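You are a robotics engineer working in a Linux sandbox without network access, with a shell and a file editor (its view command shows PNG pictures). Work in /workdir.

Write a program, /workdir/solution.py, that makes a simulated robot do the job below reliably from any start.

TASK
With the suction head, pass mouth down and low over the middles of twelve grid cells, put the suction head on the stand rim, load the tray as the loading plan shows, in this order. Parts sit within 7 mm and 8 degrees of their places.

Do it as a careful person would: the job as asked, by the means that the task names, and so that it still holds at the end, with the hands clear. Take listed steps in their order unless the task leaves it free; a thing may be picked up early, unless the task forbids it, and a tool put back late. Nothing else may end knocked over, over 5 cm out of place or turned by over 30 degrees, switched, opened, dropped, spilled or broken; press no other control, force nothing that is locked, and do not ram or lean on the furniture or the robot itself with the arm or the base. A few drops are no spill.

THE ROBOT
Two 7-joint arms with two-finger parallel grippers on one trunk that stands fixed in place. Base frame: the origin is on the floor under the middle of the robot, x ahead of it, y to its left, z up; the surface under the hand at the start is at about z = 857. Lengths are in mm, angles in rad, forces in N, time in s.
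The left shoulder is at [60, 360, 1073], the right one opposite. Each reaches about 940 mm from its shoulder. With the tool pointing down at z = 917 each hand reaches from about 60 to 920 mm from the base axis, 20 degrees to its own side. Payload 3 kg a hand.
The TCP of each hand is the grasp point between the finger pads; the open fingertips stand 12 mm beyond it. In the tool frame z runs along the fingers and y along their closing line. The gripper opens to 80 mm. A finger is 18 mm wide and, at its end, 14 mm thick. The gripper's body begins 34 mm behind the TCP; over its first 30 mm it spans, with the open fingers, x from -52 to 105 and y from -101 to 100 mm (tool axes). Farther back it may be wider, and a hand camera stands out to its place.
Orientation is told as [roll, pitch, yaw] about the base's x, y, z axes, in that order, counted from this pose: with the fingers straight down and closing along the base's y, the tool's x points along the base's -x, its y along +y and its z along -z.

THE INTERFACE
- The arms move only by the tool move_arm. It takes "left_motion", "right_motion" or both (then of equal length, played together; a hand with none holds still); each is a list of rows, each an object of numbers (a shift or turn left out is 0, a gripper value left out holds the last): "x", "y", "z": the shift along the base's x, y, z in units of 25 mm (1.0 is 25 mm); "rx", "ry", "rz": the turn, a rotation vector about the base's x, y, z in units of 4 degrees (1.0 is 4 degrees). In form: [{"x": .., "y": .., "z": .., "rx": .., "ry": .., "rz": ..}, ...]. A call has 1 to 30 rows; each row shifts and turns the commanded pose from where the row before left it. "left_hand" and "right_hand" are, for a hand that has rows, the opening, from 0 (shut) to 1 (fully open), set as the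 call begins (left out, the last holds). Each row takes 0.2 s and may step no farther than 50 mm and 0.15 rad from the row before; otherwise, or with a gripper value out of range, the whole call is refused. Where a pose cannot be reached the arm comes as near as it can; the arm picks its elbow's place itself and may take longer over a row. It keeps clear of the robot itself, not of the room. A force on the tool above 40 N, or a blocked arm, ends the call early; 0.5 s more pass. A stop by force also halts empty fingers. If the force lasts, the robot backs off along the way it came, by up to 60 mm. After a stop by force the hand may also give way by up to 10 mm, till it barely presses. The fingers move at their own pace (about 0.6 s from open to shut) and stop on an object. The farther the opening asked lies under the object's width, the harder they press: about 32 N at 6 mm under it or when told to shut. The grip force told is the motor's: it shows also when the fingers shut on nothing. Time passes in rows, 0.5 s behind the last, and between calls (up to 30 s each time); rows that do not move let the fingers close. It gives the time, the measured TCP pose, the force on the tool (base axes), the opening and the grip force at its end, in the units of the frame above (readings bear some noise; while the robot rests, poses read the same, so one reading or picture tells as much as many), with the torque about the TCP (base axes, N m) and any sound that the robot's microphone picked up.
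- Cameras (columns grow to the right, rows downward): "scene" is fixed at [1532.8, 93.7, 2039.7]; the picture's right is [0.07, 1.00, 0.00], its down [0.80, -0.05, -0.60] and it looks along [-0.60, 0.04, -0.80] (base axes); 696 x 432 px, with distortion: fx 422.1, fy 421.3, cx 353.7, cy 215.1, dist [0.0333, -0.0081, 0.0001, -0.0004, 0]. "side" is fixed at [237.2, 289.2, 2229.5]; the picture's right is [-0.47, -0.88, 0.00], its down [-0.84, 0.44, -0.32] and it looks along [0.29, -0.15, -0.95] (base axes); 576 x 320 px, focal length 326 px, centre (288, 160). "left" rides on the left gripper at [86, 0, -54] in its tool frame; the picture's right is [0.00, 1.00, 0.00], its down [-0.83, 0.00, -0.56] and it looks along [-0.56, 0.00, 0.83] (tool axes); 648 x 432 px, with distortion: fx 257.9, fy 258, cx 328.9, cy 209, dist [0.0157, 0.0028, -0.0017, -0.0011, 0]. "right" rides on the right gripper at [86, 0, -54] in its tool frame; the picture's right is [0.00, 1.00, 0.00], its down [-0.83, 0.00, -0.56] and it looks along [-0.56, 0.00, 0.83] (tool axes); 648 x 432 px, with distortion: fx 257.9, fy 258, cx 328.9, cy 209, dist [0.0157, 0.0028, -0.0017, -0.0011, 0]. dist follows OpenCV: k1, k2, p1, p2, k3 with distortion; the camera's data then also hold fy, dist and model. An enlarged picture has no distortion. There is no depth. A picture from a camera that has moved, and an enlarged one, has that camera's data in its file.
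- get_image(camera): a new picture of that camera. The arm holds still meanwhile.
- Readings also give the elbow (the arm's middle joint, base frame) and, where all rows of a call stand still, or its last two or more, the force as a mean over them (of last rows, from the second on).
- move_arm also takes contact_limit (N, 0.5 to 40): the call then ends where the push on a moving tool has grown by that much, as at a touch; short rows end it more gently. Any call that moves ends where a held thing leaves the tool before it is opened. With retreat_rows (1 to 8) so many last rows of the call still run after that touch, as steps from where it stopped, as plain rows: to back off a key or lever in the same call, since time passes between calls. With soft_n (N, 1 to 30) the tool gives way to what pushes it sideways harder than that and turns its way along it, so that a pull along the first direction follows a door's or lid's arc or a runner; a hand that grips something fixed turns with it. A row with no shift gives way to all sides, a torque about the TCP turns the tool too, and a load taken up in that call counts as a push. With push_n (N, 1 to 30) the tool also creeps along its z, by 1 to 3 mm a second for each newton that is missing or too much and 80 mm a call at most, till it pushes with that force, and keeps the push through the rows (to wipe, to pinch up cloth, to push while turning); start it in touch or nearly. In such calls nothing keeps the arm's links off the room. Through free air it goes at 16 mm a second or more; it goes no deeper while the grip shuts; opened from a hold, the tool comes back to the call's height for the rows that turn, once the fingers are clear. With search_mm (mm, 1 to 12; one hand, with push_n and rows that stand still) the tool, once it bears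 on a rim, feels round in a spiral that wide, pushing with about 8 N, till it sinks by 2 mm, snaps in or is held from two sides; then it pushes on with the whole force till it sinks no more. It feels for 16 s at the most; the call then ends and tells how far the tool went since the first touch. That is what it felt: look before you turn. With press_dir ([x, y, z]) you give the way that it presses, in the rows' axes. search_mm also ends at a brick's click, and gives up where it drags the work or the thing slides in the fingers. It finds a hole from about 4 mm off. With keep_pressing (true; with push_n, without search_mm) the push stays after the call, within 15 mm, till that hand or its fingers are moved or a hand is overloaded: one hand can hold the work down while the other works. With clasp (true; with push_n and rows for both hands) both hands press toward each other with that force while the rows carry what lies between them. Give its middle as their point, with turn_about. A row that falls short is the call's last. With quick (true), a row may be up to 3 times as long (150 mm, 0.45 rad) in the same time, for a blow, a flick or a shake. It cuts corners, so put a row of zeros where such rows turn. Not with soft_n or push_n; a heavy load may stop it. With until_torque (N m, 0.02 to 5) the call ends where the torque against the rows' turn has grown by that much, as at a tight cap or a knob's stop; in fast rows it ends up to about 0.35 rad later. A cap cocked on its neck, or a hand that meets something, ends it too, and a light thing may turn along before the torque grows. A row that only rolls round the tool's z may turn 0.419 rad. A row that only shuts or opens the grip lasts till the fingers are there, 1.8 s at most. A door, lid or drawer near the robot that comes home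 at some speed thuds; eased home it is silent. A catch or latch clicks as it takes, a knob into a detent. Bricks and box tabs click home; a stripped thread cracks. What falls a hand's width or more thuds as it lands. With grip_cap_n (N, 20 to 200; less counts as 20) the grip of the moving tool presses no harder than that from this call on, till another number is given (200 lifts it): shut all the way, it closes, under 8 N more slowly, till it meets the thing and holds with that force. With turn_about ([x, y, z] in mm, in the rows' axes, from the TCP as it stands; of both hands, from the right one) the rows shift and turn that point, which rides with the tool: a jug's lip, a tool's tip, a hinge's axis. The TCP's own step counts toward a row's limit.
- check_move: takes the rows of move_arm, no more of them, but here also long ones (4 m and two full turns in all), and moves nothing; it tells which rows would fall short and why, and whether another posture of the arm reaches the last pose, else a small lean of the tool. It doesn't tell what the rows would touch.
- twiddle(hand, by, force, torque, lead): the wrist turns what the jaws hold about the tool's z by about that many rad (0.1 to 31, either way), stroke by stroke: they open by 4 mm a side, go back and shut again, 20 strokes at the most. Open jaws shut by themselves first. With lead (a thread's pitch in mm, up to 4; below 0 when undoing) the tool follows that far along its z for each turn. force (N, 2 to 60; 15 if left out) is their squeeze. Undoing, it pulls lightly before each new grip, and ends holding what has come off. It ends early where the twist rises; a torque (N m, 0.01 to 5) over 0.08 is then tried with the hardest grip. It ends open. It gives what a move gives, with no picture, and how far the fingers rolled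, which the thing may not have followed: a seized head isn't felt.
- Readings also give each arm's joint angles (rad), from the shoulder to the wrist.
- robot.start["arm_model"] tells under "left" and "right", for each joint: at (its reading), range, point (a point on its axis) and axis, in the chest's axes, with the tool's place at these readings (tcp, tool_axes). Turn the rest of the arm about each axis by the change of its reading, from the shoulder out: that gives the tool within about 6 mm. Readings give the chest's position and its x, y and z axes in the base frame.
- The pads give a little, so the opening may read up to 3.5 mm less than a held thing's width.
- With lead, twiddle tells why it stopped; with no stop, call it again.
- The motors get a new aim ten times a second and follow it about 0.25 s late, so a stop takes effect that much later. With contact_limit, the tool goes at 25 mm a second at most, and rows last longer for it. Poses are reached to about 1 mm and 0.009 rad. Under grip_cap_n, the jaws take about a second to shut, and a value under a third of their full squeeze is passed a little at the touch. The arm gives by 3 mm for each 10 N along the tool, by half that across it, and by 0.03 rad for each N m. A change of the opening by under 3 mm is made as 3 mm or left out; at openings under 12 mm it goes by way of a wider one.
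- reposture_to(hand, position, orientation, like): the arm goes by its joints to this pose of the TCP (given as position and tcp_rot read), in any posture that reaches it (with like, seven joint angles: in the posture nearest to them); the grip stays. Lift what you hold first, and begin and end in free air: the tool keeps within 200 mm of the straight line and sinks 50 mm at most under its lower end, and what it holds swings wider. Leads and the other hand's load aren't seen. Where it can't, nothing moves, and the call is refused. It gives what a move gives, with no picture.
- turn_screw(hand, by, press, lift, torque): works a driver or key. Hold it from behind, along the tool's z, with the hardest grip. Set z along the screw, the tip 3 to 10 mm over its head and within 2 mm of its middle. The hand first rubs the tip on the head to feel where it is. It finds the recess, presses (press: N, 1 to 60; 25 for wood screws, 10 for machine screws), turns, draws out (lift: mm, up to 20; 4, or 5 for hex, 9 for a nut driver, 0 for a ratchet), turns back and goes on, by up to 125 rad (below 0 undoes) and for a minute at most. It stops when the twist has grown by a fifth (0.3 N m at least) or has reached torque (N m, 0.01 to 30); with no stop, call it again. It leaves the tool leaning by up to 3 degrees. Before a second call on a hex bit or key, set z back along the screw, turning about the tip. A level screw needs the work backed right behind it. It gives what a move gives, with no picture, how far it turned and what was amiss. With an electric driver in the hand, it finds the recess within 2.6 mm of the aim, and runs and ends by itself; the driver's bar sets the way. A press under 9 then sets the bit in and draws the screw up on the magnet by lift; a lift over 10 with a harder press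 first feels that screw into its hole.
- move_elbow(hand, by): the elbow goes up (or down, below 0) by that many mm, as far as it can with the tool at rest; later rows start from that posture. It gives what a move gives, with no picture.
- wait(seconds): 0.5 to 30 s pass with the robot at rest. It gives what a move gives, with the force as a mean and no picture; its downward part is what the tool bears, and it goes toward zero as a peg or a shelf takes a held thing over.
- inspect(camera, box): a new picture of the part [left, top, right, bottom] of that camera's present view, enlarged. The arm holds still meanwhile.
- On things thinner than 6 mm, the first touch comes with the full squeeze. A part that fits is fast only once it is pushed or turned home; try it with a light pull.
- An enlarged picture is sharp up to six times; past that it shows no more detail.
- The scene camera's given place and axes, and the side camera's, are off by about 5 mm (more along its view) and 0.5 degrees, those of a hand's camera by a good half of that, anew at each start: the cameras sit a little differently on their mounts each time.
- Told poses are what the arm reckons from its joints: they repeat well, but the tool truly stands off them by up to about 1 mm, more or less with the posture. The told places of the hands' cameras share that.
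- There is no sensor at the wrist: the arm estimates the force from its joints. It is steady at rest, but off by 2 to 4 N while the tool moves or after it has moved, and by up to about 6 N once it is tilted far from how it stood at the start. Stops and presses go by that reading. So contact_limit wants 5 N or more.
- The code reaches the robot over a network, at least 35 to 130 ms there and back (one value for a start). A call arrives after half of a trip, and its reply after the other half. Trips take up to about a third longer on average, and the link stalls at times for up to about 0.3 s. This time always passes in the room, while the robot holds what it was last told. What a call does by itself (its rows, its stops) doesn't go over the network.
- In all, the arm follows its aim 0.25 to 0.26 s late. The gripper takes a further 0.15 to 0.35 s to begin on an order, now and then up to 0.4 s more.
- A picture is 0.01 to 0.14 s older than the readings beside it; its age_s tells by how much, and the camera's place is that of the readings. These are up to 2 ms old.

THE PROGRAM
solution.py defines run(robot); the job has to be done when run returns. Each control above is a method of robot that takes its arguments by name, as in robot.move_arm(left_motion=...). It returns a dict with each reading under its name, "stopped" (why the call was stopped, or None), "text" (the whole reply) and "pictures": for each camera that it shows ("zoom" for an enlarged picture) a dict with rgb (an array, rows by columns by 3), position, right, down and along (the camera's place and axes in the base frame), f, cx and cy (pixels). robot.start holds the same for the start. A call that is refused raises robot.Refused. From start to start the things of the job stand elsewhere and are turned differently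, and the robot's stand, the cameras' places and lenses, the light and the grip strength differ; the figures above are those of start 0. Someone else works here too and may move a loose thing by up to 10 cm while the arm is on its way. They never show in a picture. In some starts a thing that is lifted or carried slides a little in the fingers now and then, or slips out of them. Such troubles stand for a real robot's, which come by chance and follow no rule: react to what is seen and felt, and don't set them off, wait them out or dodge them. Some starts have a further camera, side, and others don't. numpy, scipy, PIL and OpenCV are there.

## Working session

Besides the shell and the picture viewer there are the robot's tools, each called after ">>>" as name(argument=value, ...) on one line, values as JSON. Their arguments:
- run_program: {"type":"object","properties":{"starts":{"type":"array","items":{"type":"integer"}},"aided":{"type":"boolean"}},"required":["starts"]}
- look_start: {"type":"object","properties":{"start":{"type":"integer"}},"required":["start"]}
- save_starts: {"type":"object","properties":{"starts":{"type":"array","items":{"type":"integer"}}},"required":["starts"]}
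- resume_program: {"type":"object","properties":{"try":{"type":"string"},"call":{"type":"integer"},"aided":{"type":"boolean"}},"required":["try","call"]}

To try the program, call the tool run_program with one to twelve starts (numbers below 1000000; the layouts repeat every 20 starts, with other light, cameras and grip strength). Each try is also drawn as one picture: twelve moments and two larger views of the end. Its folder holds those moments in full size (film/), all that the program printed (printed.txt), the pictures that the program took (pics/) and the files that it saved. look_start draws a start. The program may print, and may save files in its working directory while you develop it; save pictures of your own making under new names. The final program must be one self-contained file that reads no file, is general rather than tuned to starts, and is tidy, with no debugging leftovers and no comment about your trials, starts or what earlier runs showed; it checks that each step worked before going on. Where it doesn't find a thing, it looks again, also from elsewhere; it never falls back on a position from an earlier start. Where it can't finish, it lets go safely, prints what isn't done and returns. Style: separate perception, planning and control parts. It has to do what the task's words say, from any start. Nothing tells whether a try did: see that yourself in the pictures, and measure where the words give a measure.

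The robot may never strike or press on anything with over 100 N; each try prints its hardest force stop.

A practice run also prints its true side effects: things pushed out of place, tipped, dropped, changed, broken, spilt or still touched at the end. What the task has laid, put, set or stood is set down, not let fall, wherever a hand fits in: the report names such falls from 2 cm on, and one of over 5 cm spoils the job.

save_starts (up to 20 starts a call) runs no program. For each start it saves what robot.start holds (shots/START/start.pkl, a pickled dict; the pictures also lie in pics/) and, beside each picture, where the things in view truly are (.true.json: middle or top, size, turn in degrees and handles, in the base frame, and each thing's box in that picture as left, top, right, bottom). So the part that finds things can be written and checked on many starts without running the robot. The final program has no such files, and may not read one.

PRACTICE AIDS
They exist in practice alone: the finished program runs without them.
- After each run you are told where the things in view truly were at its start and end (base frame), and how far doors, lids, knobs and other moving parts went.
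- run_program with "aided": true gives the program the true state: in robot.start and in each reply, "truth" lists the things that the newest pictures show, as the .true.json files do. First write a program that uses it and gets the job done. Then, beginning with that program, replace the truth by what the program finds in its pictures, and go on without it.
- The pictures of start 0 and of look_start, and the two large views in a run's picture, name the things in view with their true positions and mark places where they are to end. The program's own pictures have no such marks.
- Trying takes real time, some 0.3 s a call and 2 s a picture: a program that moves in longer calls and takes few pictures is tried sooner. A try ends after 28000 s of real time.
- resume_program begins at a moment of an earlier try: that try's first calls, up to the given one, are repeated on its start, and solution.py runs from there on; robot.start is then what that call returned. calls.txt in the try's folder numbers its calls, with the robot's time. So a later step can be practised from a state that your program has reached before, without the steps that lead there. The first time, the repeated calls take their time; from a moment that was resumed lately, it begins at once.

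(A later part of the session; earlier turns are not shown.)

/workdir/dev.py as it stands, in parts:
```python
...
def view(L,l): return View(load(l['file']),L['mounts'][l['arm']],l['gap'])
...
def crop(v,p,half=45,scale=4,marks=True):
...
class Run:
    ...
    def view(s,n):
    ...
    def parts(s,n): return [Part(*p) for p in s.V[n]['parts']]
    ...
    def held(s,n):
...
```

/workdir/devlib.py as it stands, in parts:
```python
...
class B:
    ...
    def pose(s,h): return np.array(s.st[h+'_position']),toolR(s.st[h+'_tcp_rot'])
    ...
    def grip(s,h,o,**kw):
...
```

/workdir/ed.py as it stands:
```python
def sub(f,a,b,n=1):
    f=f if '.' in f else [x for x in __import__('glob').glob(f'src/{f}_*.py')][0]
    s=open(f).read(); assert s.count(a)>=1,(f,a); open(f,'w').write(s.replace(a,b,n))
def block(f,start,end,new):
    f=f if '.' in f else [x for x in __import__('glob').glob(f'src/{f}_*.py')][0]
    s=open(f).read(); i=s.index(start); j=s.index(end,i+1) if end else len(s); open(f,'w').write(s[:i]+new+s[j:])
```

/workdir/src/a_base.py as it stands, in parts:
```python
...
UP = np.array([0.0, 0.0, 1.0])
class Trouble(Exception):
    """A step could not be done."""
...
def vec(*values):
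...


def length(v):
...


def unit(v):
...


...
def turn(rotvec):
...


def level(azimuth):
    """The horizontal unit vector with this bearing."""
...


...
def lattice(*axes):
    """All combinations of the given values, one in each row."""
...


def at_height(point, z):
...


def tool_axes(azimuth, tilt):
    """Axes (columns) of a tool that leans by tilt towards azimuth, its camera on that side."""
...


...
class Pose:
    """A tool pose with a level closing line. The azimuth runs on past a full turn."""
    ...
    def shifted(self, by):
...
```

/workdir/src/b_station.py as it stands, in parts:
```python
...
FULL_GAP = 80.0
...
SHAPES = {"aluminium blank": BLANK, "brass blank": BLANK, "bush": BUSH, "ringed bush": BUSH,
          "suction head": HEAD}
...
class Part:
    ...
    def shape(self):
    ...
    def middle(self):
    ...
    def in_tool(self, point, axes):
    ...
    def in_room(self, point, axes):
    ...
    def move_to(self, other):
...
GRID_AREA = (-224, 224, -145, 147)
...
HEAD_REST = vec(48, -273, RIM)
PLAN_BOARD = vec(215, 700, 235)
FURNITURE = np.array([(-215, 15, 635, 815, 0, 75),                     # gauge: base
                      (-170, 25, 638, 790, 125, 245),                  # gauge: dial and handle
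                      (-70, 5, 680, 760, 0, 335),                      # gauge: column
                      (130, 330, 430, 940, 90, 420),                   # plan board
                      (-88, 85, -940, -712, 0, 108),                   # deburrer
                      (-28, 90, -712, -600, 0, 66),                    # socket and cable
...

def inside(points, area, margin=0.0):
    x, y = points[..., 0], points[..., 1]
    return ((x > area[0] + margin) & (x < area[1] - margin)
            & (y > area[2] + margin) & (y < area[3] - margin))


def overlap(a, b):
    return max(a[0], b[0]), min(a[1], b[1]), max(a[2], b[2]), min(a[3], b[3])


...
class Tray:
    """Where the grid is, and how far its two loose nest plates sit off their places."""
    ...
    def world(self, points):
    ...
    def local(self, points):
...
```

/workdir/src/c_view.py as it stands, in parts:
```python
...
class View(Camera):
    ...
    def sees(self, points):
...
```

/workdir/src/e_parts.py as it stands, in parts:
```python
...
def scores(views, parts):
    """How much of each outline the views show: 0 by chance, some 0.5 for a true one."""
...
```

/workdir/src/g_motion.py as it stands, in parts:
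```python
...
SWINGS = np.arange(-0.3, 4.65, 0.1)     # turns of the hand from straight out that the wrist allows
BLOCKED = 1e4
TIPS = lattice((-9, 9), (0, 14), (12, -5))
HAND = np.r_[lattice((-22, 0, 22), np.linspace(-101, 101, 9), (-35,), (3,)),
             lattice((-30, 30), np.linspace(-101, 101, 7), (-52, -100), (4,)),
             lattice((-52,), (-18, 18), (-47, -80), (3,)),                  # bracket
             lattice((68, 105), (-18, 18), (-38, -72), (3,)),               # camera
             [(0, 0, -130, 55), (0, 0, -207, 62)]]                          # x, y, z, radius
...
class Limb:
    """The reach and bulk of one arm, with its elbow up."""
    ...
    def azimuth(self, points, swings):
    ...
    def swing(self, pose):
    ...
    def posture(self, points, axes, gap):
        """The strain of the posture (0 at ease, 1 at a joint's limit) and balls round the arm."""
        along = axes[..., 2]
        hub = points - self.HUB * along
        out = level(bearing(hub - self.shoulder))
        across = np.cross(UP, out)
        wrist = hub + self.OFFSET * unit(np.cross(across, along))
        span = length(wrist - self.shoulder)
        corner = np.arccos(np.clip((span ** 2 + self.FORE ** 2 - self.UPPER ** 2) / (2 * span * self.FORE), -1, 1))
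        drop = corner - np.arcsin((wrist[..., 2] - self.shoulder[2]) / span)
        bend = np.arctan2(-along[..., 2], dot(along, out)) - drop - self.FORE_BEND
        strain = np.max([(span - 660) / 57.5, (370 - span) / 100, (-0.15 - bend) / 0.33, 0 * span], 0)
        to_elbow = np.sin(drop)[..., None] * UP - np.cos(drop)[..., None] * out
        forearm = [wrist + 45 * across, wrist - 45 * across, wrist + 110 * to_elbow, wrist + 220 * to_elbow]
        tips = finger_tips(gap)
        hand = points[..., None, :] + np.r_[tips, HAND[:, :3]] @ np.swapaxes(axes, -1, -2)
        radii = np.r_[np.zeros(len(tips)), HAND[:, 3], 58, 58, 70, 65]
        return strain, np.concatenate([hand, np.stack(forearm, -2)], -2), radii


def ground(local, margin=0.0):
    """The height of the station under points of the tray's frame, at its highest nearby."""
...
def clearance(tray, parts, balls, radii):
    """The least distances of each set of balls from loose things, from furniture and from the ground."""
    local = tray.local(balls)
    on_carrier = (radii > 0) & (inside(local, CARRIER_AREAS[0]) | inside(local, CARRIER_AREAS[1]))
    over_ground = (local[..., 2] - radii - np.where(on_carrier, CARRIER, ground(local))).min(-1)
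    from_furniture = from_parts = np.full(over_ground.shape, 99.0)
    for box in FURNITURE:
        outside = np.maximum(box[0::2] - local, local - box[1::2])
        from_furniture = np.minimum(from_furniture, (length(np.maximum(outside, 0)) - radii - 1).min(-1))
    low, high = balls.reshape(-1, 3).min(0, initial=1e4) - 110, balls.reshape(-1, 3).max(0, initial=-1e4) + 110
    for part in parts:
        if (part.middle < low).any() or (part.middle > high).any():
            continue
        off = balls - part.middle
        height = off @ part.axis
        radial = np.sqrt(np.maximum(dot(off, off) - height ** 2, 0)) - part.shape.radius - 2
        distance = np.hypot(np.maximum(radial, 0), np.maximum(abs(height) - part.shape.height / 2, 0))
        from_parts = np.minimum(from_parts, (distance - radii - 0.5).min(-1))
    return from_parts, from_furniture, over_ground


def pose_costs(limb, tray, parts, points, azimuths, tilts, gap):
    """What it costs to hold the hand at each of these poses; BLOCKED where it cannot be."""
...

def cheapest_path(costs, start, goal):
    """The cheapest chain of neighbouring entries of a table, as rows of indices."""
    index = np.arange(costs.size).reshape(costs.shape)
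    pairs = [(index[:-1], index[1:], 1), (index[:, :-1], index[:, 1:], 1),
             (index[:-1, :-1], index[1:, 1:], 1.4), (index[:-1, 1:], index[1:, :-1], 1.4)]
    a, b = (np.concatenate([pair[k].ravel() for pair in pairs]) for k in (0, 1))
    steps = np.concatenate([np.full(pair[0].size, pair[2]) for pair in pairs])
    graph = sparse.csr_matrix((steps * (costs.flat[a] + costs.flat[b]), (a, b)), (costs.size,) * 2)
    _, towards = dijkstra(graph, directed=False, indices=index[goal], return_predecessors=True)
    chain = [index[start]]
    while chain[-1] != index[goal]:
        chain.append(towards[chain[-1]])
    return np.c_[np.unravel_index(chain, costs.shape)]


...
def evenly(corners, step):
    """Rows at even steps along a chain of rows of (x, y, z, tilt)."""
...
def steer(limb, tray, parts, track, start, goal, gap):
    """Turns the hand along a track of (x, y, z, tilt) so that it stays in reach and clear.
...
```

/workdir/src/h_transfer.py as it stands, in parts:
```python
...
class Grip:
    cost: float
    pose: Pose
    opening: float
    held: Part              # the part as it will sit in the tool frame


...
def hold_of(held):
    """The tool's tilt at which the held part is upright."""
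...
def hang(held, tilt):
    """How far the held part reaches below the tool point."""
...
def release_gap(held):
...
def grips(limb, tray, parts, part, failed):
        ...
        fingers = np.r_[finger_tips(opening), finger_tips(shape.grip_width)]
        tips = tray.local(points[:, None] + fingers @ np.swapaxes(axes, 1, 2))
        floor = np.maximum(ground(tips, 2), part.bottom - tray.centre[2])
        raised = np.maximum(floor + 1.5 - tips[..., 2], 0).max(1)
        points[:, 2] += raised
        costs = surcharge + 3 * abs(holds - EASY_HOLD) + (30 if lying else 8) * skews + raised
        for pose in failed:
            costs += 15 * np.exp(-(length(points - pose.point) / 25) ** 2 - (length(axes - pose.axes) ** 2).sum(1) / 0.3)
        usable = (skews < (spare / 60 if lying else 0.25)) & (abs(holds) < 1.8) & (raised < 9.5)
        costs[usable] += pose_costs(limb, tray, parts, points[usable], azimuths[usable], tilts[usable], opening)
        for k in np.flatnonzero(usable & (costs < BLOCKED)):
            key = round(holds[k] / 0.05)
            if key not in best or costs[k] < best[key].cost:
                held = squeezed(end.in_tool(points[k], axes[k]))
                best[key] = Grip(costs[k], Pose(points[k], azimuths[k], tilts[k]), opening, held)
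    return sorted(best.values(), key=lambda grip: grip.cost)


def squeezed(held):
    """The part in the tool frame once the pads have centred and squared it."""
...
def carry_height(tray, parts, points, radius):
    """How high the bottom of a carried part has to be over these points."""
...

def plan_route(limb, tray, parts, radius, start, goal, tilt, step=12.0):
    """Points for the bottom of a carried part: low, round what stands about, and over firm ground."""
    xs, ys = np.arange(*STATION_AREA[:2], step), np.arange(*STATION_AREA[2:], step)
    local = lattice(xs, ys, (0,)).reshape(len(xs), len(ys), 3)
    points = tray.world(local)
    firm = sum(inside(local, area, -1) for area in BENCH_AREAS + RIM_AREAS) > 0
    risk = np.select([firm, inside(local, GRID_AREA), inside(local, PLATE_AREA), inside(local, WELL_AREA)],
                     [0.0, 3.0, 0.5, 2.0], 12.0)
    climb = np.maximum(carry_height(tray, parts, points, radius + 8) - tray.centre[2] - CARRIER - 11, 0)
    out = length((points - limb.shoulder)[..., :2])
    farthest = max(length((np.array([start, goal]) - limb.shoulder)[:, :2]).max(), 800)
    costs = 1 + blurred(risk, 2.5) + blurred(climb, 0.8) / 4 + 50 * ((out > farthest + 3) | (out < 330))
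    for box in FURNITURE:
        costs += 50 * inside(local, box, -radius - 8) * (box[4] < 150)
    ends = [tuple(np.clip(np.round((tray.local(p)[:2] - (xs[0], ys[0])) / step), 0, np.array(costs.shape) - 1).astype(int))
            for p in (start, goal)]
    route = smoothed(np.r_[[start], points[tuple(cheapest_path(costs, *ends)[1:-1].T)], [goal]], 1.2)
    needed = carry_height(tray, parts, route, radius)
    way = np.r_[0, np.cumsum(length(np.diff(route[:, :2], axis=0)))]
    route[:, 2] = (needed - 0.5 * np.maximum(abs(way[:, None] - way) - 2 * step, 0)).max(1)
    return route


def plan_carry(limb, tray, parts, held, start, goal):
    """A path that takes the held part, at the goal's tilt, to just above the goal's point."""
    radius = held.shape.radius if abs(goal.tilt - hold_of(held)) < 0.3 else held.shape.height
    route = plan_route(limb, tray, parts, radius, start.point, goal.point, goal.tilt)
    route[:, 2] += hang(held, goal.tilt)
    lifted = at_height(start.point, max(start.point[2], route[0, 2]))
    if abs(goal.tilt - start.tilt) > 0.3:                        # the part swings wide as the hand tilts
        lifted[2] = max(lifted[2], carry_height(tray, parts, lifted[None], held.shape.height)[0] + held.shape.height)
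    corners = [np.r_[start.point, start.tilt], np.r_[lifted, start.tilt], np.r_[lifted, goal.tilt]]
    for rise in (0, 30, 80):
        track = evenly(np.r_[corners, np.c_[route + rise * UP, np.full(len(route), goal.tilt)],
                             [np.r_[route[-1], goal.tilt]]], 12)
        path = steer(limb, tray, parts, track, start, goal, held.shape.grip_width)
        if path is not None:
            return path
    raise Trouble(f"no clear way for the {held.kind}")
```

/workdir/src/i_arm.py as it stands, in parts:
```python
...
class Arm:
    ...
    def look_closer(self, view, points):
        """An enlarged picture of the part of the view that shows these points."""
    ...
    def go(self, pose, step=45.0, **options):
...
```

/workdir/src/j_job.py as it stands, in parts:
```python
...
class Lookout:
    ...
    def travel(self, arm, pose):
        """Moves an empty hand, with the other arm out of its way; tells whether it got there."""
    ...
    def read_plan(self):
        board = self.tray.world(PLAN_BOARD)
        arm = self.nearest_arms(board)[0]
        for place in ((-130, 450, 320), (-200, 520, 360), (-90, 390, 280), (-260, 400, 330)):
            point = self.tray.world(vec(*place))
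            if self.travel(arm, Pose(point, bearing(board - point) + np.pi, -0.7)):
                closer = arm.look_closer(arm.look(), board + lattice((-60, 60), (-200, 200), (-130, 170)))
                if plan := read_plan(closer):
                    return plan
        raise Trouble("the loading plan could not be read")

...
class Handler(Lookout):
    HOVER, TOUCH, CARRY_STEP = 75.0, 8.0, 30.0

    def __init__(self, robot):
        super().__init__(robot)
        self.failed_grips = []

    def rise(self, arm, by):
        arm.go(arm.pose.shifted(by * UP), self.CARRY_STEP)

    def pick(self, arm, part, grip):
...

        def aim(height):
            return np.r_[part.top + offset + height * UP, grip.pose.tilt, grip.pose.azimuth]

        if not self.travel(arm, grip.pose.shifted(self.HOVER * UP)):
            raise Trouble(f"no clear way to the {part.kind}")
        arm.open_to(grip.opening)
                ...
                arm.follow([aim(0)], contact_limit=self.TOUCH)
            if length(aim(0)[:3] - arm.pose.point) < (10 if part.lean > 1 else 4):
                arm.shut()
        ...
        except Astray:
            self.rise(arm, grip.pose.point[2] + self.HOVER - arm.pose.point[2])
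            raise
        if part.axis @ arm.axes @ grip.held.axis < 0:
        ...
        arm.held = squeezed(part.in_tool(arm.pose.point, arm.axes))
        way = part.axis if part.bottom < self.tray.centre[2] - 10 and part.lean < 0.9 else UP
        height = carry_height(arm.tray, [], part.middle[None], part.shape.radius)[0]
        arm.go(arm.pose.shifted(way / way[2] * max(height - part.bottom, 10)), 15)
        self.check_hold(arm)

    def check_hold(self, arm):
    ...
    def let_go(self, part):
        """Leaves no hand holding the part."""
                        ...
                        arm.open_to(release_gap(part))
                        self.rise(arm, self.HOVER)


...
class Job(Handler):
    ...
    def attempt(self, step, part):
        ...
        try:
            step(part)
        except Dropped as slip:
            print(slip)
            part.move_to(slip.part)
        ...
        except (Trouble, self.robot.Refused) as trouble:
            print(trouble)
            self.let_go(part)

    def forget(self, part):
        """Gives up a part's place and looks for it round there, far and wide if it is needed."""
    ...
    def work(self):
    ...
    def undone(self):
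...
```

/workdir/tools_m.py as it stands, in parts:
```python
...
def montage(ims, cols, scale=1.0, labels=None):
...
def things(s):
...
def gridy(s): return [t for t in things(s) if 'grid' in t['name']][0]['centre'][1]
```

```bash
cd /workdir && python - <<'E'
from ed import *
block('b','PLAN_BOARD =','def inside','''FURNITURE = np.array([(-184, 13, 641, 801, 0, 72),                     # gauge: base
                      (-93, 1, 657, 700, 177, 197),                    # gauge: handle
                      (-150, 12, 682, 756, 100, 245),                  # gauge: carriage and dial
                      (-45, -9, 704, 740, 0, 330),                     # gauge: column
                      (-230, 110, 825, 990, 0, 480),                   # press
                      (155, 205, 635, 695, -100, 330),                 # post of the plan board
                      (-88, 85, -940, -712, 0, 108),                   # deburrer
                      (-28, 90, -712, -600, 0, 66),                    # socket and cable
                      (10, 75, -680, -625, 0, 88),                     # plug
                      (-395, -150, -990, -800, 0, 58)], float)         # scale
BOARD_MIDDLE, BOARD_AXES = vec(175, 658, 320), turn(0.32 * UP) @ turn(vec(0, 0.42, 0))
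BOARD_BOX = vec(-10, 25, -195, 195, -160, 165)                         # the plan board, in its own axes


''')
sub('j','board = self.tray.world(PLAN_BOARD)','board = self.tray.world(BOARD_MIDDLE)')
sub('j','''                closer = arm.look_closer(arm.look(), board + lattice((-60, 60), (-200, 200), (-130, 170)))
''','''                corners = BOARD_MIDDLE + lattice(*BOARD_BOX.reshape(3, 2)) @ BOARD_AXES.T
                closer = arm.look_closer(arm.look(), self.tray.world(corners))
''')
sub('g','''    for box in FURNITURE:
        outside = np.maximum(box[0::2] - local, local - box[1::2])
''','''    for box, points in [(box, local) for box in FURNITURE] + [(BOARD_BOX, (local - BOARD_MIDDLE) @ BOARD_AXES)]:
        outside = np.maximum(box[0::2] - points, points - box[1::2])
''')
sub('g','''        wrist = hub + self.OFFSET * unit(np.cross(across, along))
''','''        back = unit(np.cross(across, along))
        wrist = hub + self.OFFSET * back
''')
sub('g','''        forearm = [wrist + 45 * across, wrist - 45 * across, wrist + 110 * to_elbow, wrist + 220 * to_elbow]
''','''        housing = [hub + 110 * (np.cos(roll) * back + np.sin(roll) * np.cross(along, back))
                   for roll in (-1.1, -0.55, 0, 0.55, 1.1)]              # however the wrist is rolled
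        forearm = housing + [wrist + 110 * to_elbow, wrist + 220 * to_elbow]
''')
sub('g','HAND[:, 3], 58, 58, 70, 65]','HAND[:, 3], [58] * len(housing), 70, 65]')
block('h','def plan_carry',None,'''def plan_carry(limb, tray, parts, held, start, goal):
    """A path that takes the held part to just above the goal. The hand changes its tilt at
    the first place where it can, with the part lifted so that it may swing."""
    swings = max(abs(pose.tilt - hold_of(held)) for pose in (start, goal)) > 0.3
    route = plan_route(limb, tray, parts, held.shape.height if swings else held.shape.radius, start.point, goal.point)
    for rise, share in product((0, 30, 80), (0, 1, 0.5, 0.25, 0.75) if swings else (0,)):
        split = round(share * (len(route) - 1))
        before, after = (np.c_[points + (hang(held, tilt) + rise) * UP, np.full(len(points), tilt)]
                         for points, tilt in ((route[:split + 1], start.tilt), (route[split:], goal.tilt)))
        before[0, 2] = max(before[0, 2], start.point[2])
        turning = np.array([before[-1], after[0]])
        turning[:, 2] = max(turning[:, 2].max(), swings * (route[split, 2] + held.shape.height + 10))
        end = np.r_[route[-1] + hang(held, goal.tilt) * UP, goal.tilt]
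        track = evenly(np.r_[[np.r_[start.point, start.tilt]], before, turning, after, [end]], 12)
        path = steer(limb, tray, parts, track, start, goal, held.shape.grip_width)
        if path is not None:
            return path
    raise Trouble(f"no clear way for the {held.kind}")
''')
sub('h','def plan_route(limb, tray, parts, radius, start, goal, tilt, step=12.0):','def plan_route(limb, tray, parts, radius, start, goal, step=12.0):')
E
python - <<'E'
import os; os.chdir('/workdir')
exec(open('dev.py').read())
print(BOARD_MIDDLE+lattice((0,),(-185,185),(-153,153))@BOARD_AXES.T)
E
cat > mock.py <<'E'
"""Planning-only run of the job with perfect perception."""
from dev import *
for f in ('src/i_arm.py','src/j_job.py'): exec(compile(open(f).read(),f,'exec'))
PLAN={(0,1):'brass blank',(1,1):'brass blank',**{(r,c):'aluminium blank' for r in range(3) for c in (2,3)},(3,2):'bush',(3,3):'bush',(4,3):'bush'}
class FakeRobot:
    class Refused(Exception): pass
class FakeArm(Arm):
    def __init__(s,name,tray):
        s.name=name; side=1 if name=='left' else -1; s.limb=Limb(side,vec(60,360*side,1073)); s.tray=tray; s.held=None; s.gap=80
        p=s.limb.shoulder+vec(390,side*240,110); s.pose=Pose(p,s.limb.azimuth(p,0.3),0.15)
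    axes=property(lambda s:s.pose.axes); twisted=False
    def follow(s,path,step=0,**k):
        p=np.array(path[-1]); s.pose=Pose(p[:3],p[4],p[3])
        if s.held:
            f=s.held.in_room(s.pose.point,s.axes); l=s.tray.local(f.middle)
            if not inside(l,GRID_AREA): s.pose.point[2]+=max(0,s.tray.centre[2]+ground(l)-f.bottom) if f.lean<0.3 else 0
        return True
    def open_to(s,g): s.gap=g; s.held=None
    def shut(s): s.gap=s.width
    def look(s): return None
class Mock(Job):
    def __init__(s,tray,parts,verbose=False):
        s.robot=FakeRobot; s.tray=tray; s.parts=parts; s.arms=[FakeArm(n,tray) for n in ('left','right')]; s.parked=set(); s.failed_grips=[]
        s.plan=dict(PLAN); s.swept=s.head_rests=False; s.loaded={}; s.notes=[]; s.picks=0
    def survey(s): pass
    def audit(s): pass
    def find_missing(s,x): pass
    def review(s,*a): pass
    def check_hold(s,arm): pass
    def check_tray(s,*a): pass
    def forget(s,part): s.notes.append('FORGET')
    def pick(s,arm,part,grip):
        arm.width=part.shape.grip_width; s.picks+=1
        s.notes.append(f'{arm.name[0].upper()}{part.kind[:2]}{hold_of(grip.held):.2f}/{grip.cost:.0f}'); super().pick(arm,part,grip)
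    def release(s,arm,part,spot):
        resting=arm.held.in_room(arm.pose.point,arm.axes)
        part.move_to(Part(part.kind,spot+part.shape.height*UP,UP) if resting.lean<0.3 else resting)
        arm.open_to(release_gap(part)); arm.go(arm.pose.shifted(65*UP))
def layout(k):
    T=tools_m.things(k); tray=Tray(vec(802,tools_m.gridy(k),840),0,np.zeros((2,2))); parts=[]
    for t in T:
        kind={'machined bush':'bush'}.get(t['name'],t['name'])
        if kind in SHAPES:
            lean=np.radians(t['tilt']) if t['tilt']>20 else 0; axis=np.cos(lean)*UP+np.sin(lean)*level(np.array(HEADWAY))
            parts.append(Part(kind,vec(*t['centre'])+axis*SHAPES[kind].height/2,axis))
    return tray,parts
HEADWAY=0.0
def play(tray,parts):
    global print
    m=Mock(tray,parts); P=__builtins__['print'] if isinstance(__builtins__,dict) else __builtins__.print
    print=lambda *a:m.notes.append('['+' '.join(map(str,a))+']') if not m.notes or str(a[0]) not in m.notes[-1] else None
    try: m.work()
    except Trouble as t: m.notes.append('STOP '+str(t))
    print=P
    return m
if __name__=='__main__':
    for k in map(int,sys.argv[1:]):
        t0=time.time(); m=play(*layout(k)); print(k,len(m.parts),'OK' if not m.undone() else m.undone(),' '.join(m.notes)[:500],f'{time.time()-t0:.0f}s',flush=True)
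E
(python mock.py 0 1 2 3 5 6 7 8 9 10 > m1.txt 2>&1 &) ; python mock.py 18 11 12 13 14 15 16 17 19 > m2.txt 2>&1; sleep 20; cat m1.txt m2.txt
```

```text
[[174.  462.8 180.3]
 [292.4 502.  459.7]
 [ 57.6 814.  180.3]
 [176.  853.2 459.7]]
0 12 OK Rsu0.60/0 Rbu0.85/4 Rbu0.50/1 Rbu0.70/3 Lal0.50/0 Lal0.50/0 Lal0.50/1 Lal0.55/1 Lbr0.50/1 Lal0.50/0 Lal0.50/1 Lbr0.55/2 16s
1 12 OK Rsu0.50/0 Rbu0.60/3 Rbu0.40/1 Rbu0.50/1 Lal0.50/0 Lal0.50/1 Lal0.50/0 Lal0.70/1 Lbr0.50/1 Lal0.50/0 Lal0.65/2 Lbr0.50/1 12s
2 12 OK Rsu0.50/0 Rbu0.70/2 Rbu0.50/1 Rbu0.50/1 Lal0.50/0 Lal0.50/0 Lal0.50/1 Lal0.50/1 Lbr0.50/1 Lal0.50/1 Lal0.65/4 Lbr0.50/2 14s
3 12 OK Rsu0.50/0 Rbu0.75/2 Rbu0.50/1 Rbu0.50/1 Lal0.50/0 Lal0.50/0 Lal0.50/0 Lal0.80/3 Lbr0.50/2 Lal0.50/1 Lal0.50/0 Lbr0.55/4 16s
5 12 OK Rsu0.50/0 Rbu0.65/1 Rbu0.50/0 Rbu0.50/1 Lal0.50/0 Ral0.50/0 Lal0.50/1 Lal0.50/1 Lbr0.50/0 Lal0.50/2 Lal0.50/1 Lbr0.50/1 18s
6 12 OK Rsu0.50/0 Rbu0.75/2 Rbu0.50/1 Rbu0.55/2 Lal0.50/0 Lal0.50/1 Lal0.50/1 Lal0.50/1 Lbr0.50/2 Lal0.50/1 Lal0.60/2 Lbr0.75/4 15s
7 12 OK Rsu0.50/0 Rbu0.70/3 Rbu0.50/1 Rbu0.50/1 Lal0.50/0 Lal0.50/1 Ral0.50/0 Lal0.50/1 Lbr0.65/2 Lal0.70/2 Lal0.50/1 Lbr0.80/5 16s
8 12 OK Rsu0.50/0 Rbu0.65/1 Rbu0.50/1 Rbu0.50/1 Lal0.50/0 Lal0.50/2 Lal0.50/0 Lal0.50/1 Lbr0.50/0 Lal0.50/4 Lal0.70/3 Lbr0.50/1 13s
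9 12 ['brass blank in row 1, column 2'] Rsu0.60/0 Rbu0.85/4 Rbu0.50/1 Rbu0.70/2 Lal0.50/0 Lal0.50/1 Lal0.50/0 Lal0.50/1 Lbr0.50/1 Lal0.90/3 Lal0.50/0 Lbr0.55/7 [no clear way for the brass blank] Lbr0.55/7 [no clear way for the brass blank] Lbr0.55/7 [no clear way for the brass blank] Lbr0.55/7 [no clear way for the brass blank] Lbr0.55/7 [no clear way for the brass blank] Lbr0.55/7 [no clear way for the brass blank] Lbr0.55/7 [no clear way for the brass blank] Lbr0.55/7 [no clear way for the brass blank] Lbr0.55/7 [no clear way for th 44s
10 12 OK Lsu0.90/3 Rbu0.50/0 Lbu0.75/2 Rbu0.70/2 Rbu0.80/3 Lal0.50/0 Lal0.50/1 Lal0.50/0 Lal0.50/1 Lbr0.50/0 Lal0.50/0 Lal0.50/1 Lbr0.70/2 19s
18 12 ['aluminium blank in row 1, column 3'] Rsu0.50/0 Rbu0.50/0 Rbu0.50/0 Rbu0.50/0 Ral0.80/2 Lal0.50/0 Ral0.50/1 Ral0.50/0 Lal0.75/2 Lbr0.50/2 Lal0.85/3 Lal1.00/6 [no clear way to the aluminium blank] Lbr0.50/1 Lal1.00/6 [no clear way to the aluminium blank] Lal1.00/6 [no clear way to the aluminium blank] Lal1.00/6 [no clear way to the aluminium blank] Lal1.00/6 [no clear way to the aluminium blank] Lal1.00/6 [no clear way to the aluminium blank] Lal1.00/6 [no clear way to the aluminium blank] Lal1.00/6 [no clear way to the aluminium bla 30s
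11 12 OK Rsu0.50/0 Rbu0.65/2 Rbu0.50/0 Rbu0.50/1 Lal0.50/0 Lal0.50/0 Lal0.50/0 Lal0.50/1 Lbr0.50/1 Lal0.50/0 Lal0.50/1 Lbr0.50/2 19s
12 12 OK Rsu0.60/0 Rbu0.80/3 Rbu0.50/1 Rbu0.70/2 Lal0.50/0 Lal0.50/1 Lal0.50/0 Lal0.70/3 Lbr0.50/1 Lal0.50/0 Lal0.80/5 Lbr0.50/1 22s
13 12 OK Rsu0.50/0 Rbu0.70/2 Rbu0.50/1 Rbu0.50/1 Ral0.50/0 Lal0.50/1 Lal0.50/1 Lal0.50/1 Lbr0.50/1 Lal0.50/0 Lal0.60/3 Lbr0.50/1 16s
14 12 OK Rsu0.60/0 Rbu0.80/5 Rbu0.50/1 Rbu0.70/2 Lal0.50/0 Lal0.50/1 Lal0.50/1 Lal0.50/1 Lbr0.60/2 Lal0.50/0 Lal0.50/1 Lbr0.50/1 17s
15 12 OK Rsu0.50/0 Rbu0.80/2 Rbu0.50/1 Rbu0.55/2 Lal0.50/0 Lal0.50/0 Lal0.50/0 Lal0.70/2 Lbr0.50/1 Lal0.50/0 Lal0.50/2 Lbr0.50/1 17s
16 12 OK Rsu0.50/0 Rbu0.75/2 Rbu0.50/1 Rbu0.55/1 Lal0.50/0 Lal0.50/1 Lal0.50/1 Lal0.50/1 Lbr0.55/3 Lal0.50/0 Lal0.50/0 Lbr0.90/8 [no clear way for the brass blank] Rbr0.50/1 16s
17 12 OK Rsu0.60/0 Rbu0.80/6 Rbu0.50/1 Rbu0.70/2 Lal0.50/1 Lal0.50/2 Lal0.50/0 Lal0.50/1 Lbr0.50/1 Lal0.50/1 Lal0.50/1 Lbr0.50/1 15s
19 12 OK Rsu0.50/0 Rbu0.65/1 Rbu0.50/1 Rbu0.50/1 Lal0.50/0 Ral0.50/0 Lal0.50/2 Lal0.50/1 Lbr0.50/0 Lal0.50/0 Lal-0.35/7 Ral0.50/1 Lbr0.50/1 17s
```

```bash
cd /workdir && python - <<'E'
from ed import *
sub('g','''        outside = np.maximum(box[0::2] - points, points - box[1::2])
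        from_furniture = np.minimum(from_furniture, (length(np.maximum(outside, 0)) - radii - 1).min(-1))
''','''        if (distance_from(box, points[..., 0, :]) < 600).any():
            from_furniture = np.minimum(from_furniture, (distance_from(box, points) - radii - 1).min(-1))
''')
sub('b','''def overlap(a, b):''','''def distance_from(box, points):
    return length(np.maximum(np.maximum(box[0::2] - points, points - box[1::2]), 0))


def overlap(a, b):''')
sub('g','''def cheapest_path(''','''def way_out(limb, tray, points, axes):
    """How the hand leaves these poses and comes to them: straight up, or, under furniture,
    back along its fingers."""
    upward, backward = (np.min([clearance(tray, [], *limb.posture(points + share * HOVER * way, axes, FULL_GAP)[1:])[1]
                                for share in (0.5, 1)], 0) for way in (UP, -axes[..., 2]))
    return np.where((upward >= np.minimum(backward, 15))[..., None], UP, -axes[..., 2])


def cheapest_path(''')
sub('g','BLOCKED = 1e4\n','BLOCKED = 1e4\nHOVER = 75.0                            # how far from a part the hand stops to look at it\n')
sub('h','''    opening: float
''','''    way_out: np.ndarray
    opening: float
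''')
block('h','''        usable = (skews''','''    return sorted(best''','''        usable = np.flatnonzero((skews < (spare / 60 if lying else 0.25)) & (abs(holds) < 1.8) & (raised < 9.5))
        ways = way_out(limb, tray, points[usable], axes[usable])
        costs[usable] += np.max([pose_costs(limb, tray, parts, points[usable] + shift, azimuths[usable], tilts[usable], opening)
                                 for shift in (0, 26 * UP, ways * HOVER / 2, ways * HOVER)], 0)
        for k, way in zip(usable, ways):
            key = round(holds[k] / 0.05)
            if costs[k] < (best[key].cost if key in best else BLOCKED):
                held = squeezed(end.in_tool(points[k], axes[k]))
                best[key] = Grip(costs[k], Pose(points[k], azimuths[k], tilts[k]), way, opening, held)
''')
sub('h','''        costs += 50 * inside(local, box, -radius - 8) * (box[4] < 150)
''','''        distance = distance_from(box[:4], local[..., :2])
        costs += 50 * (distance < radius + 8) * (box[4] < 150) + 6 * np.exp(-distance / 45)
''')
sub('j','HOVER, TOUCH, CARRY_STEP = 75.0, 8.0, 30.0','TOUCH, CARRY_STEP = 8.0, 30.0')
sub('j','''        arm.go(arm.pose.shifted(by * UP), self.CARRY_STEP)
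''','''        way = way_out(arm.limb, self.tray, arm.pose.point, arm.axes)
        arm.go(arm.pose.shifted(by * way), self.CARRY_STEP)
''')
sub('j','''        def aim(height):
            return np.r_[part.top + offset + height * UP, grip.pose.tilt, grip.pose.azimuth]

        if not self.travel(arm, grip.pose.shifted(self.HOVER * UP)):
            raise''','''        def aim(distance):
            return np.r_[part.top + offset + distance * grip.way_out, grip.pose.tilt, grip.pose.azimuth]

        hover = grip.pose.shifted(HOVER * grip.way_out)
        self.last_grip = grip
        if not self.travel(arm, hover):
            raise''')
sub('j','''            self.rise(arm, grip.pose.point[2] + self.HOVER - arm.pose.point[2])
''','''            arm.go(arm.pose.shifted((hover.point - arm.pose.point) @ grip.way_out * grip.way_out), self.CARRY_STEP)
''')
sub('j','self.rise(arm, self.HOVER)','self.rise(arm, HOVER)')
sub('j','''        self.failed_grips = []
''','''        self.last_grip = None
        self.failed_grips = []
''')
sub('j','''            print(trouble)
            self.let_go(part)
''','''            print(trouble)
            self.failed_grips += [self.last_grip.pose] if self.last_grip else []
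            self.let_go(part)
''')
sub('j','''        try:
            step(part)
''','''        self.last_grip = None
        try:
            step(part)
''')
E
python mock.py 9 16 > m1.txt 2>&1 & cd /workdir; python mock.py 18 19 10; wait; cat m1.txt
```

```text
18 12 ['aluminium blank in row 1, column 3'] Rsu0.50/0 Rbu0.50/0 Rbu0.50/0 Rbu0.50/0 Ral0.80/2 Lal0.50/0 Ral0.50/1 Ral0.50/0 Lal0.75/2 Lbr0.85/2 Lal0.85/3 [no hand gets a good grip on the aluminium blank] Lbr0.50/1 [no hand gets a good grip on the aluminium blank] 96s
19 12 OK Rsu0.50/0 Rbu0.65/1 Rbu0.50/1 Rbu0.50/1 Lal0.50/0 Ral0.50/0 Lal0.50/2 Lal0.50/1 Lbr0.50/0 Lal0.50/0 Lal-0.55/8 Ral0.50/1 Lbr0.50/1 45s
10 12 OK Lsu0.90/3 Rbu0.50/0 Lbu0.75/2 Rbu0.70/2 Rbu0.80/3 Lal0.50/0 Lal0.50/1 Lal0.50/0 Lal0.50/1 Lbr0.50/0 Lal0.50/0 Lal0.50/1 Lbr0.70/2 45s
9 12 OK Rsu0.60/0 Rbu0.85/4 Rbu0.50/1 Rbu0.70/2 Lal0.50/0 Lal0.50/1 Lal0.50/0 Lal0.50/1 Lbr0.50/1 Lal0.90/3 Lal0.50/0 Lbr0.75/8 37s
16 12 OK Rsu0.50/0 Rbu0.75/2 Rbu0.50/1 Rbu0.55/1 Lal0.50/0 Lal0.50/1 Lal0.50/1 Lal0.50/1 Lbr0.65/4 Lal0.50/0 Lal0.50/0 Lbr0.90/8 [no clear way for the brass blank] Rbr0.50/1 36s
```

```bash
cd /workdir && cat > t37.py <<'E'
from mock import *
tray,parts=layout(18); L=Limb(1,vec(60,360,1073)); p=[q for q in parts if q.top[1]>440][0]
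np.set_printoptions(precision=0)
for tilt in (0.4,0.6,0.8,1.0,1.2):
  for az in np.arange(0.8,1.7,0.1):
    ax=tool_axes(az,tilt); P=p.top-2*UP; o=[]
    for sh in (0*UP,26*UP,75*UP,-37*ax[:,2],-75*ax[:,2],-75*level(az)):
        s,b,r=L.posture(P+sh,ax,55); loc=tray.local(b)
        D=np.array([distance_from(box,pts)-r-1 for box,pts in [(box, loc) for box in FURNITURE] + [(BOARD_BOX, (loc - BOARD_MIDDLE) @ BOARD_AXES)]])
        i,j=np.unravel_index(D.argmin(),D.shape); o.append(f'{D.min():4.0f}(f{i},b{j})')
    print(f'{tilt} {az:.1f} s{s:.1f}',*o)
print(len(r)); print(np.c_[np.arange(len(HAND))+16,HAND][::4])
E
python t37.py
```

```text
0.4 0.8 s0.0  -37(f3,b89)  -37(f3,b89)  -19(f3,b89)  -24(f3,b89)   -5(f1,b43)   -5(f1,b58)
0.4 0.9 s0.0  -34(f3,b89)  -34(f3,b89)  -13(f3,b89)  -22(f3,b89)   -5(f2,b57)    6(f1,b58)
0.4 1.0 s0.0  -29(f3,b89)  -29(f3,b89)   -7(f3,b89)  -18(f3,b89)   -5(f2,b57)   19(f1,b58)
0.4 1.1 s0.0  -25(f3,b89)  -25(f3,b89)   -5(f2,b57)  -12(f3,b89)   -5(f10,b69)   20(f10,b81)
0.4 1.2 s0.0  -21(f3,b89)  -21(f3,b89)   -5(f2,b57)   -7(f3,b89)   -5(f10,b69)   14(f10,b70)
0.4 1.3 s0.3  -18(f3,b89)  -18(f3,b89)   -5(f2,b57)   -5(f1,b57)   -5(f10,b69)    2(f10,b70)
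0.4 1.4 s0.5  -16(f3,b89)  -15(f3,b89)   -5(f5,b69)   -5(f1,b57)   -5(f10,b55)   -5(f10,b70)
0.4 1.5 s0.8  -14(f3,b89)  -13(f3,b89)   -5(f5,b69)   -5(f5,b69)   -5(f10,b55)   -5(f10,b70)
0.4 1.6 s1.1  -10(f3,b89)   -9(f3,b89)   -5(f5,b69)   -5(f5,b69)   -5(f10,b55)   -5(f10,b70)
0.6 0.8 s0.0  -21(f2,b89)   -5(f1,b44)   -5(f1,b43)   -5(f1,b59)   -5(f2,b57)    7(f1,b58)
0.6 0.9 s0.0  -10(f2,b89)   -5(f2,b57)   -5(f1,b43)   -5(f1,b57)   -4(f1,b25)   15(f0,b14)
0.6 1.0 s0.0   -5(f1,b58)   -5(f2,b57)   -5(f1,b43)   -5(f1,b57)   -4(f1,b34)   21(f0,b14)
0.6 1.1 s0.0   -5(f1,b58)   -5(f2,b57)   -5(f2,b57)   -5(f1,b57)   -4(f1,b34)   27(f0,b14)
0.6 1.2 s0.0   -5(f1,b58)   -5(f2,b57)   -5(f2,b57)   -5(f1,b57)   -4(f10,b33)   24(f10,b70)
0.6 1.3 s0.2   -5(f10,b70)   -5(f10,b56)   -5(f10,b55)   -5(f10,b67)   -5(f10,b69)   10(f10,b70)
0.6 1.4 s0.5   -5(f10,b68)   -5(f10,b56)   -5(f10,b55)   -5(f10,b56)   -5(f10,b55)   -3(f10,b70)
0.6 1.5 s0.8   -5(f5,b69)   -5(f5,b69)   -5(f5,b69)   -5(f10,b56)   -5(f10,b55)   -5(f10,b70)
0.6 1.6 s1.2   -5(f5,b69)   -5(f5,b69)   -5(f5,b69)   -5(f10,b56)   -5(f10,b55)   -5(f10,b70)
0.8 0.8 s0.0   -6(f2,b89)   -5(f2,b57)   -5(f1,b43)   -5(f2,b57)   -4(f1,b34)   12(f0,b10)
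0.8 0.9 s0.0   -5(f1,b58)   -5(f2,b57)   -5(f1,b43)   -4(f2,b34)   -4(f1,b34)   17(f0,b14)
0.8 1.0 s0.0   -5(f1,b58)   -5(f2,b57)   -5(f2,b57)    0(f1,b57)    1(f1,b34)   22(f0,b14)
0.8 1.1 s0.0   -5(f2,b57)   -5(f2,b57)   -5(f2,b57)   -1(f10,b69)    7(f10,b42)   27(f0,b14)
0.8 1.2 s0.0   -5(f10,b70)   -5(f10,b69)   -5(f10,b55)   -5(f10,b69)   -3(f10,b42)   32(f10,b69)
0.8 1.3 s0.1   -5(f10,b70)   -5(f10,b70)   -5(f10,b55)   -5(f10,b69)   -4(f10,b42)   18(f10,b70)
0.8 1.4 s0.5   -5(f10,b70)   -5(f10,b67)   -5(f10,b55)   -5(f10,b69)   -5(f10,b69)    2(f10,b70)
0.8 1.5 s0.9   -5(f10,b68)   -5(f10,b67)   -5(f10,b53)   -5(f10,b70)   -5(f10,b69)   -5(f10,b70)
0.8 1.6 s1.3   -5(f5,b69)   -5(f5,b69)   -5(f5,b69)   -5(f10,b67)   -5(f10,b56)   -5(f10,b70)
1.0 0.8 s0.0   -5(f2,b57)   -5(f1,b58)   -5(f2,b57)   -4(f2,b34)   -4(f1,b57)   10(f0,b10)
1.0 0.9 s0.0   -5(f2,b57)   -5(f1,b58)   -5(f2,b57)    2(f2,b34)    9(f1,b34)   18(f0,b10)
1.0 1.0 s0.0   -5(f2,b57)   -5(f2,b57)   -5(f2,b57)   11(f1,b57)   18(f1,b34)   24(f0,b14)
1.0 1.1 s0.0   -3(f2,b34)   -3(f2,b34)   -4(f1,b25)   13(f10,b69)   22(f10,b42)   29(f0,b14)
1.0 1.2 s0.0    6(f10,b70)   -5(f10,b69)   -5(f10,b69)    9(f10,b69)   12(f10,b42)   34(f0,b14)
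1.0 1.3 s0.1    1(f10,b70)   -5(f10,b69)   -5(f10,b69)    4(f10,b69)   -0(f10,b69)   29(f10,b70)
1.0 1.4 s0.5   -3(f10,b70)   -5(f10,b70)   -5(f10,b69)   -5(f10,b70)   -5(f10,b69)   14(f10,b70)
1.0 1.5 s0.9   -5(f10,b70)   -5(f10,b70)   -5(f10,b56)   -5(f10,b70)   -5(f10,b69)    4(f10,b70)
1.0 1.6 s1.4   -4(f5,b42)   -5(f10,b68)   -5(f10,b56)   -5(f10,b70)   -5(f10,b69)   -3(f10,b70)
1.2 0.8 s0.8   -5(f2,b57)   -5(f1,b58)   -5(f2,b57)   -1(f2,b34)   15(f1,b57)    5(f0,b16)
1.2 0.9 s0.3   -5(f2,b57)   -5(f2,b57)   -5(f2,b57)   11(f2,b34)   26(f1,b57)   16(f0,b16)
1.2 1.0 s0.0   -4(f2,b34)   -4(f2,b34)   -4(f1,b34)   16(f0,b10)   35(f0,b10)   23(f0,b10)
1.2 1.1 s0.0    2(f0,b43)    3(f2,b34)   -4(f1,b34)   16(f0,b10)   39(f0,b10)   30(f0,b10)
1.2 1.2 s0.0    4(f0,b16)    4(f10,b69)   -5(f10,b69)   16(f0,b10)   27(f10,b69)   36(f0,b14)
1.2 1.3 s0.1    4(f0,b16)   -5(f10,b70)   -5(f10,b69)   16(f0,b10)   16(f10,b69)   41(f10,b69)
1.2 1.4 s0.5    7(f0,b10)   -5(f10,b70)   -5(f10,b69)    8(f10,b70)    9(f10,b69)   29(f10,b70)
1.2 1.5 s1.1    6(f0,b10)   -5(f10,b70)   -5(f10,b56)    1(f10,b70)   -3(f10,b70)   20(f10,b70)
1.2 1.6 s1.6    2(f5,b42)   -5(f10,b68)   -5(f10,b56)   -4(f10,b70)   -5(f10,b70)   13(f10,b70)
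92
[[  16.  -22. -101.  -35.    3.]
 [  20.  -22.    0.  -35.    3.]
 [  24.  -22.  101.  -35.    3.]
 [  28.    0.  -25.  -35.    3.]
 [  32.    0.   76.  -35.    3.]
 [  36.   22.  -50.  -35.    3.]
 [  40.   22.   50.  -35.    3.]
 [  44.  -30. -101. -100.    4.]
 [  48.  -30.  -34. -100.    4.]
 [  52.  -30.   34. -100.    4.]
 [  56.  -30.  101. -100.    4.]
 [  60.   30.  -67. -100.    4.]
 [  64.   30.    0. -100.    4.]
 [  68.   30.   67. -100.    4.]
 [  72.  -52.  -18.  -80.    3.]
 [  76.   68.  -18.  -72.    3.]
 [  80.  105.  -18.  -72.    3.]
 [  84.    0.    0. -207.   62.]]
```

```bash
cd /workdir && python - <<'E'
from ed import *
sub('h','''                                 for shift in (0, 26 * UP, ways * HOVER / 2, ways * HOVER)], 0)
''','''                                 for shift in (0, ways * HOVER / 2, ways * HOVER)], 0)
        drawn = at_height(part.middle, part.bottom + shape.radius) + ways[:, None] * vec(0.3, 0.6, 1)[:, None] * HOVER
        costs[usable] += BLOCKED * (ways[:, 2] < 1) * (np.min(clearance(tray, parts, drawn, shape.radius)[:2], 0) < 0)
''')
sub('j','''        way = part.axis if part.bottom < self.tray.centre[2] - 10 and part.lean < 0.9 else UP
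        height = carry_height(arm.tray, [], part.middle[None], part.shape.radius)[0]
        arm.go(arm.pose.shifted(way / way[2] * max(height - part.bottom, 10)), 15)
''','''        way = part.axis if part.bottom < self.tray.centre[2] - 10 and part.lean < 0.9 else UP
        height = carry_height(arm.tray, [], part.middle[None], part.shape.radius)[0]
        lift = way / way[2] * max(height - part.bottom, 10) if grip.way_out[2] == 1 else HOVER * grip.way_out
        arm.go(arm.pose.shifted(lift), 15)
''')
E
python mock.py 9 16 > m1.txt 2>&1 & cd /workdir; python mock.py 18 19; wait; cat m1.txt
```

```text
18 12 OK Rsu0.50/0 Rbu0.50/0 Rbu0.50/0 Rbu0.50/0 Ral0.80/2 Lal0.50/0 Ral0.50/1 Ral0.50/0 Lal0.75/2 Lbr0.85/2 Lal0.85/3 Lal1.00/6 Lal0.50/0 Lbr0.50/1 49s
19 12 OK Rsu0.50/0 Rbu0.65/1 Rbu0.50/1 Rbu0.50/1 Lal0.50/0 Ral0.50/0 Lal0.50/2 Lal0.50/1 Lbr0.50/0 Lal0.50/0 Lal-0.35/7 Ral0.50/1 Lbr0.50/1 42s
9 12 OK Rsu0.60/0 Rbu0.85/4 Rbu0.50/1 Rbu0.70/2 Lal0.50/0 Lal0.50/1 Lal0.50/0 Lal0.50/1 Lbr0.50/1 Lal0.90/3 Lal0.50/0 Lbr0.55/7 37s
16 12 OK Rsu0.50/0 Rbu0.75/2 Rbu0.50/1 Rbu0.55/1 Lal0.50/0 Lal0.50/1 Lal0.50/1 Lal0.50/1 Lbr0.55/3 Lal0.50/0 Lal0.50/0 Lbr0.90/8 [no clear way for the brass blank] Rbr0.50/1 35s
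```

```bash
cd /workdir && grep -n -i "suct\|EXAM" runs/016_start4/log.txt | head -14 | cut -c1-260; python - <<'E'
from dev import *
print([t for t in tools_m.things(4) if 'head' in t['name'] or 'vent' in t['name']])
for s in range(20): print(s,[( (vec(*t['centre'])-vec(802,tools_m.gridy(s),840)).astype(int).tolist(),t['tilt']) for t in tools_m.things(s) if 'head' in t['name']],end='; ')
E
```

```text
6:#53 find sucti [-270  130 -330 -110] lean 0.00: 
7:#53 find sucti [-270  130 -330 -110] lean 1.57: sucti top[793.4  10.1 865. ] lean 95 s0.32
8:#53 find sucti [-270  130 -330 -110] lean 0.50: 
9:#53 find sucti [-270  130 -330 -110] lean 1.00: 
10:  #57 remeasure sucti top[793.6  10.7 863.9] lean 97 s0.28 err[-0.5 -0.1 -2.7] true tilt 97
11:  #57 EXAMINE sucti top[793.6  10.7 863.9] lean 97 s0.28 err[-0.5 -0.1 -2.7] true tilt 97
12:#69 find sucti [-380  240 -440    0] lean 0.00: 
13:#69 find sucti [-380  240 -440    0] lean 1.57: sucti top[793.3  10.1 865.2] lean 95 s0.32
14:#69 find sucti [-380  240 -440    0] lean 0.50: 
15:#69 find sucti [-380  240 -440    0] lean 1.00: 
16:  #73 remeasure sucti top[793.4  10.  865.8] lean 95 s0.35 err[-0.7 -0.9 -1.7] true tilt 97
17:  #73 EXAMINE sucti top[793.4  10.  865.8] lean 95 s0.35 err[-0.7 -0.9 -1.7] true tilt 97
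18:#73 t240 PICK left sucti top[793.4  10.  865.8] lean 95 tilt -0.55 swing 2.0 hold 1.10 cost 5.3
19:  #77 review sucti top[794.6   9.  865.9] lean 96 err[ 0.4 -1.9 -1.2] true tilt 97
[{'name': 'suction head', 'centre': [793.0, -19.0, 870.0], 'size': [57.0, 57.0, 60.0], 'yaw': 171.0, 'tilt': 97, 'foot_top_z': [826.0, 914.0], 'box': [121, 220, 173, 251]}, {'name': 'vent button', 'centre': [795.0, 13.0, 866.0], 'handles': [[795.0, 15.0, 866.0]], 'moves': 'slides', 'axis': [-0.04, -0.99, 0.12], 'now': -0.0, 'shut_open': [0.0, 3.0], 'box': [164, 231, 170, 238]}]
0 [([-47, -253, 50], 0)]; 1 [([-19, -248, 50], 0)]; 2 [([-78, -240, 50], 0)]; 3 [([-13, -240, 50], 0)]; 4 [([-9, -170, 30], 97)]; 5 [([-177, -265, 50], 0)]; 6 [([-137, -310, 50], 0)]; 7 [([-127, -249, 50], 0)]; 8 [([3, -253, 50], 0)]; 9 [([-67, -270, 50], 0)]; 10 [([-10, -262, 50], 0)]; 11 [([-198, -247, 50], 0)]; 12 [([-141, -250, 50], 0)]; 13 [([-95, -244, 50], 0)]; 14 [([-41, -276, 50], 0)]; 15 [([-115, -261, 50], 0)]; 16 [([-17, -280, 50], 0)]; 17 [([-43, -238, 50], 0)]; 18 [([-109, -270, 50], 0)]; 19 [([-156, -231, 50], 0)]; 
```

```bash
cd /workdir && cat > t38.py <<'E'
from dev import *
R=Run('016_start4'); ims=[]
p=Part('suction head',vec(793.4,10.4,865.5),unit(vec(0.02,0.99,-0.11)))
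ns=[n for n in R.V if 44<=n<=82]; print(ns)
for n in ns:
    v=R.view(n)
    if v.sees(p.middle[None])[0] and len(ims)<24:
        a,b=crop(v,p,50,3,False),crop(v,p,50,3); cv2.putText(a,f'{n} {scores([v],[p])[0]:.2f}',(4,16),0,0.55,(0,0,255),2); ims+=[a,b]
cv2.imwrite('v/a.png',montage(ims,6))
E
python t38.py
```

```text
[45, 47, 49, 51, 53, 55, 57, 59, 61, 63, 65, 67, 69, 71, 73, 77, 79, 82]
```

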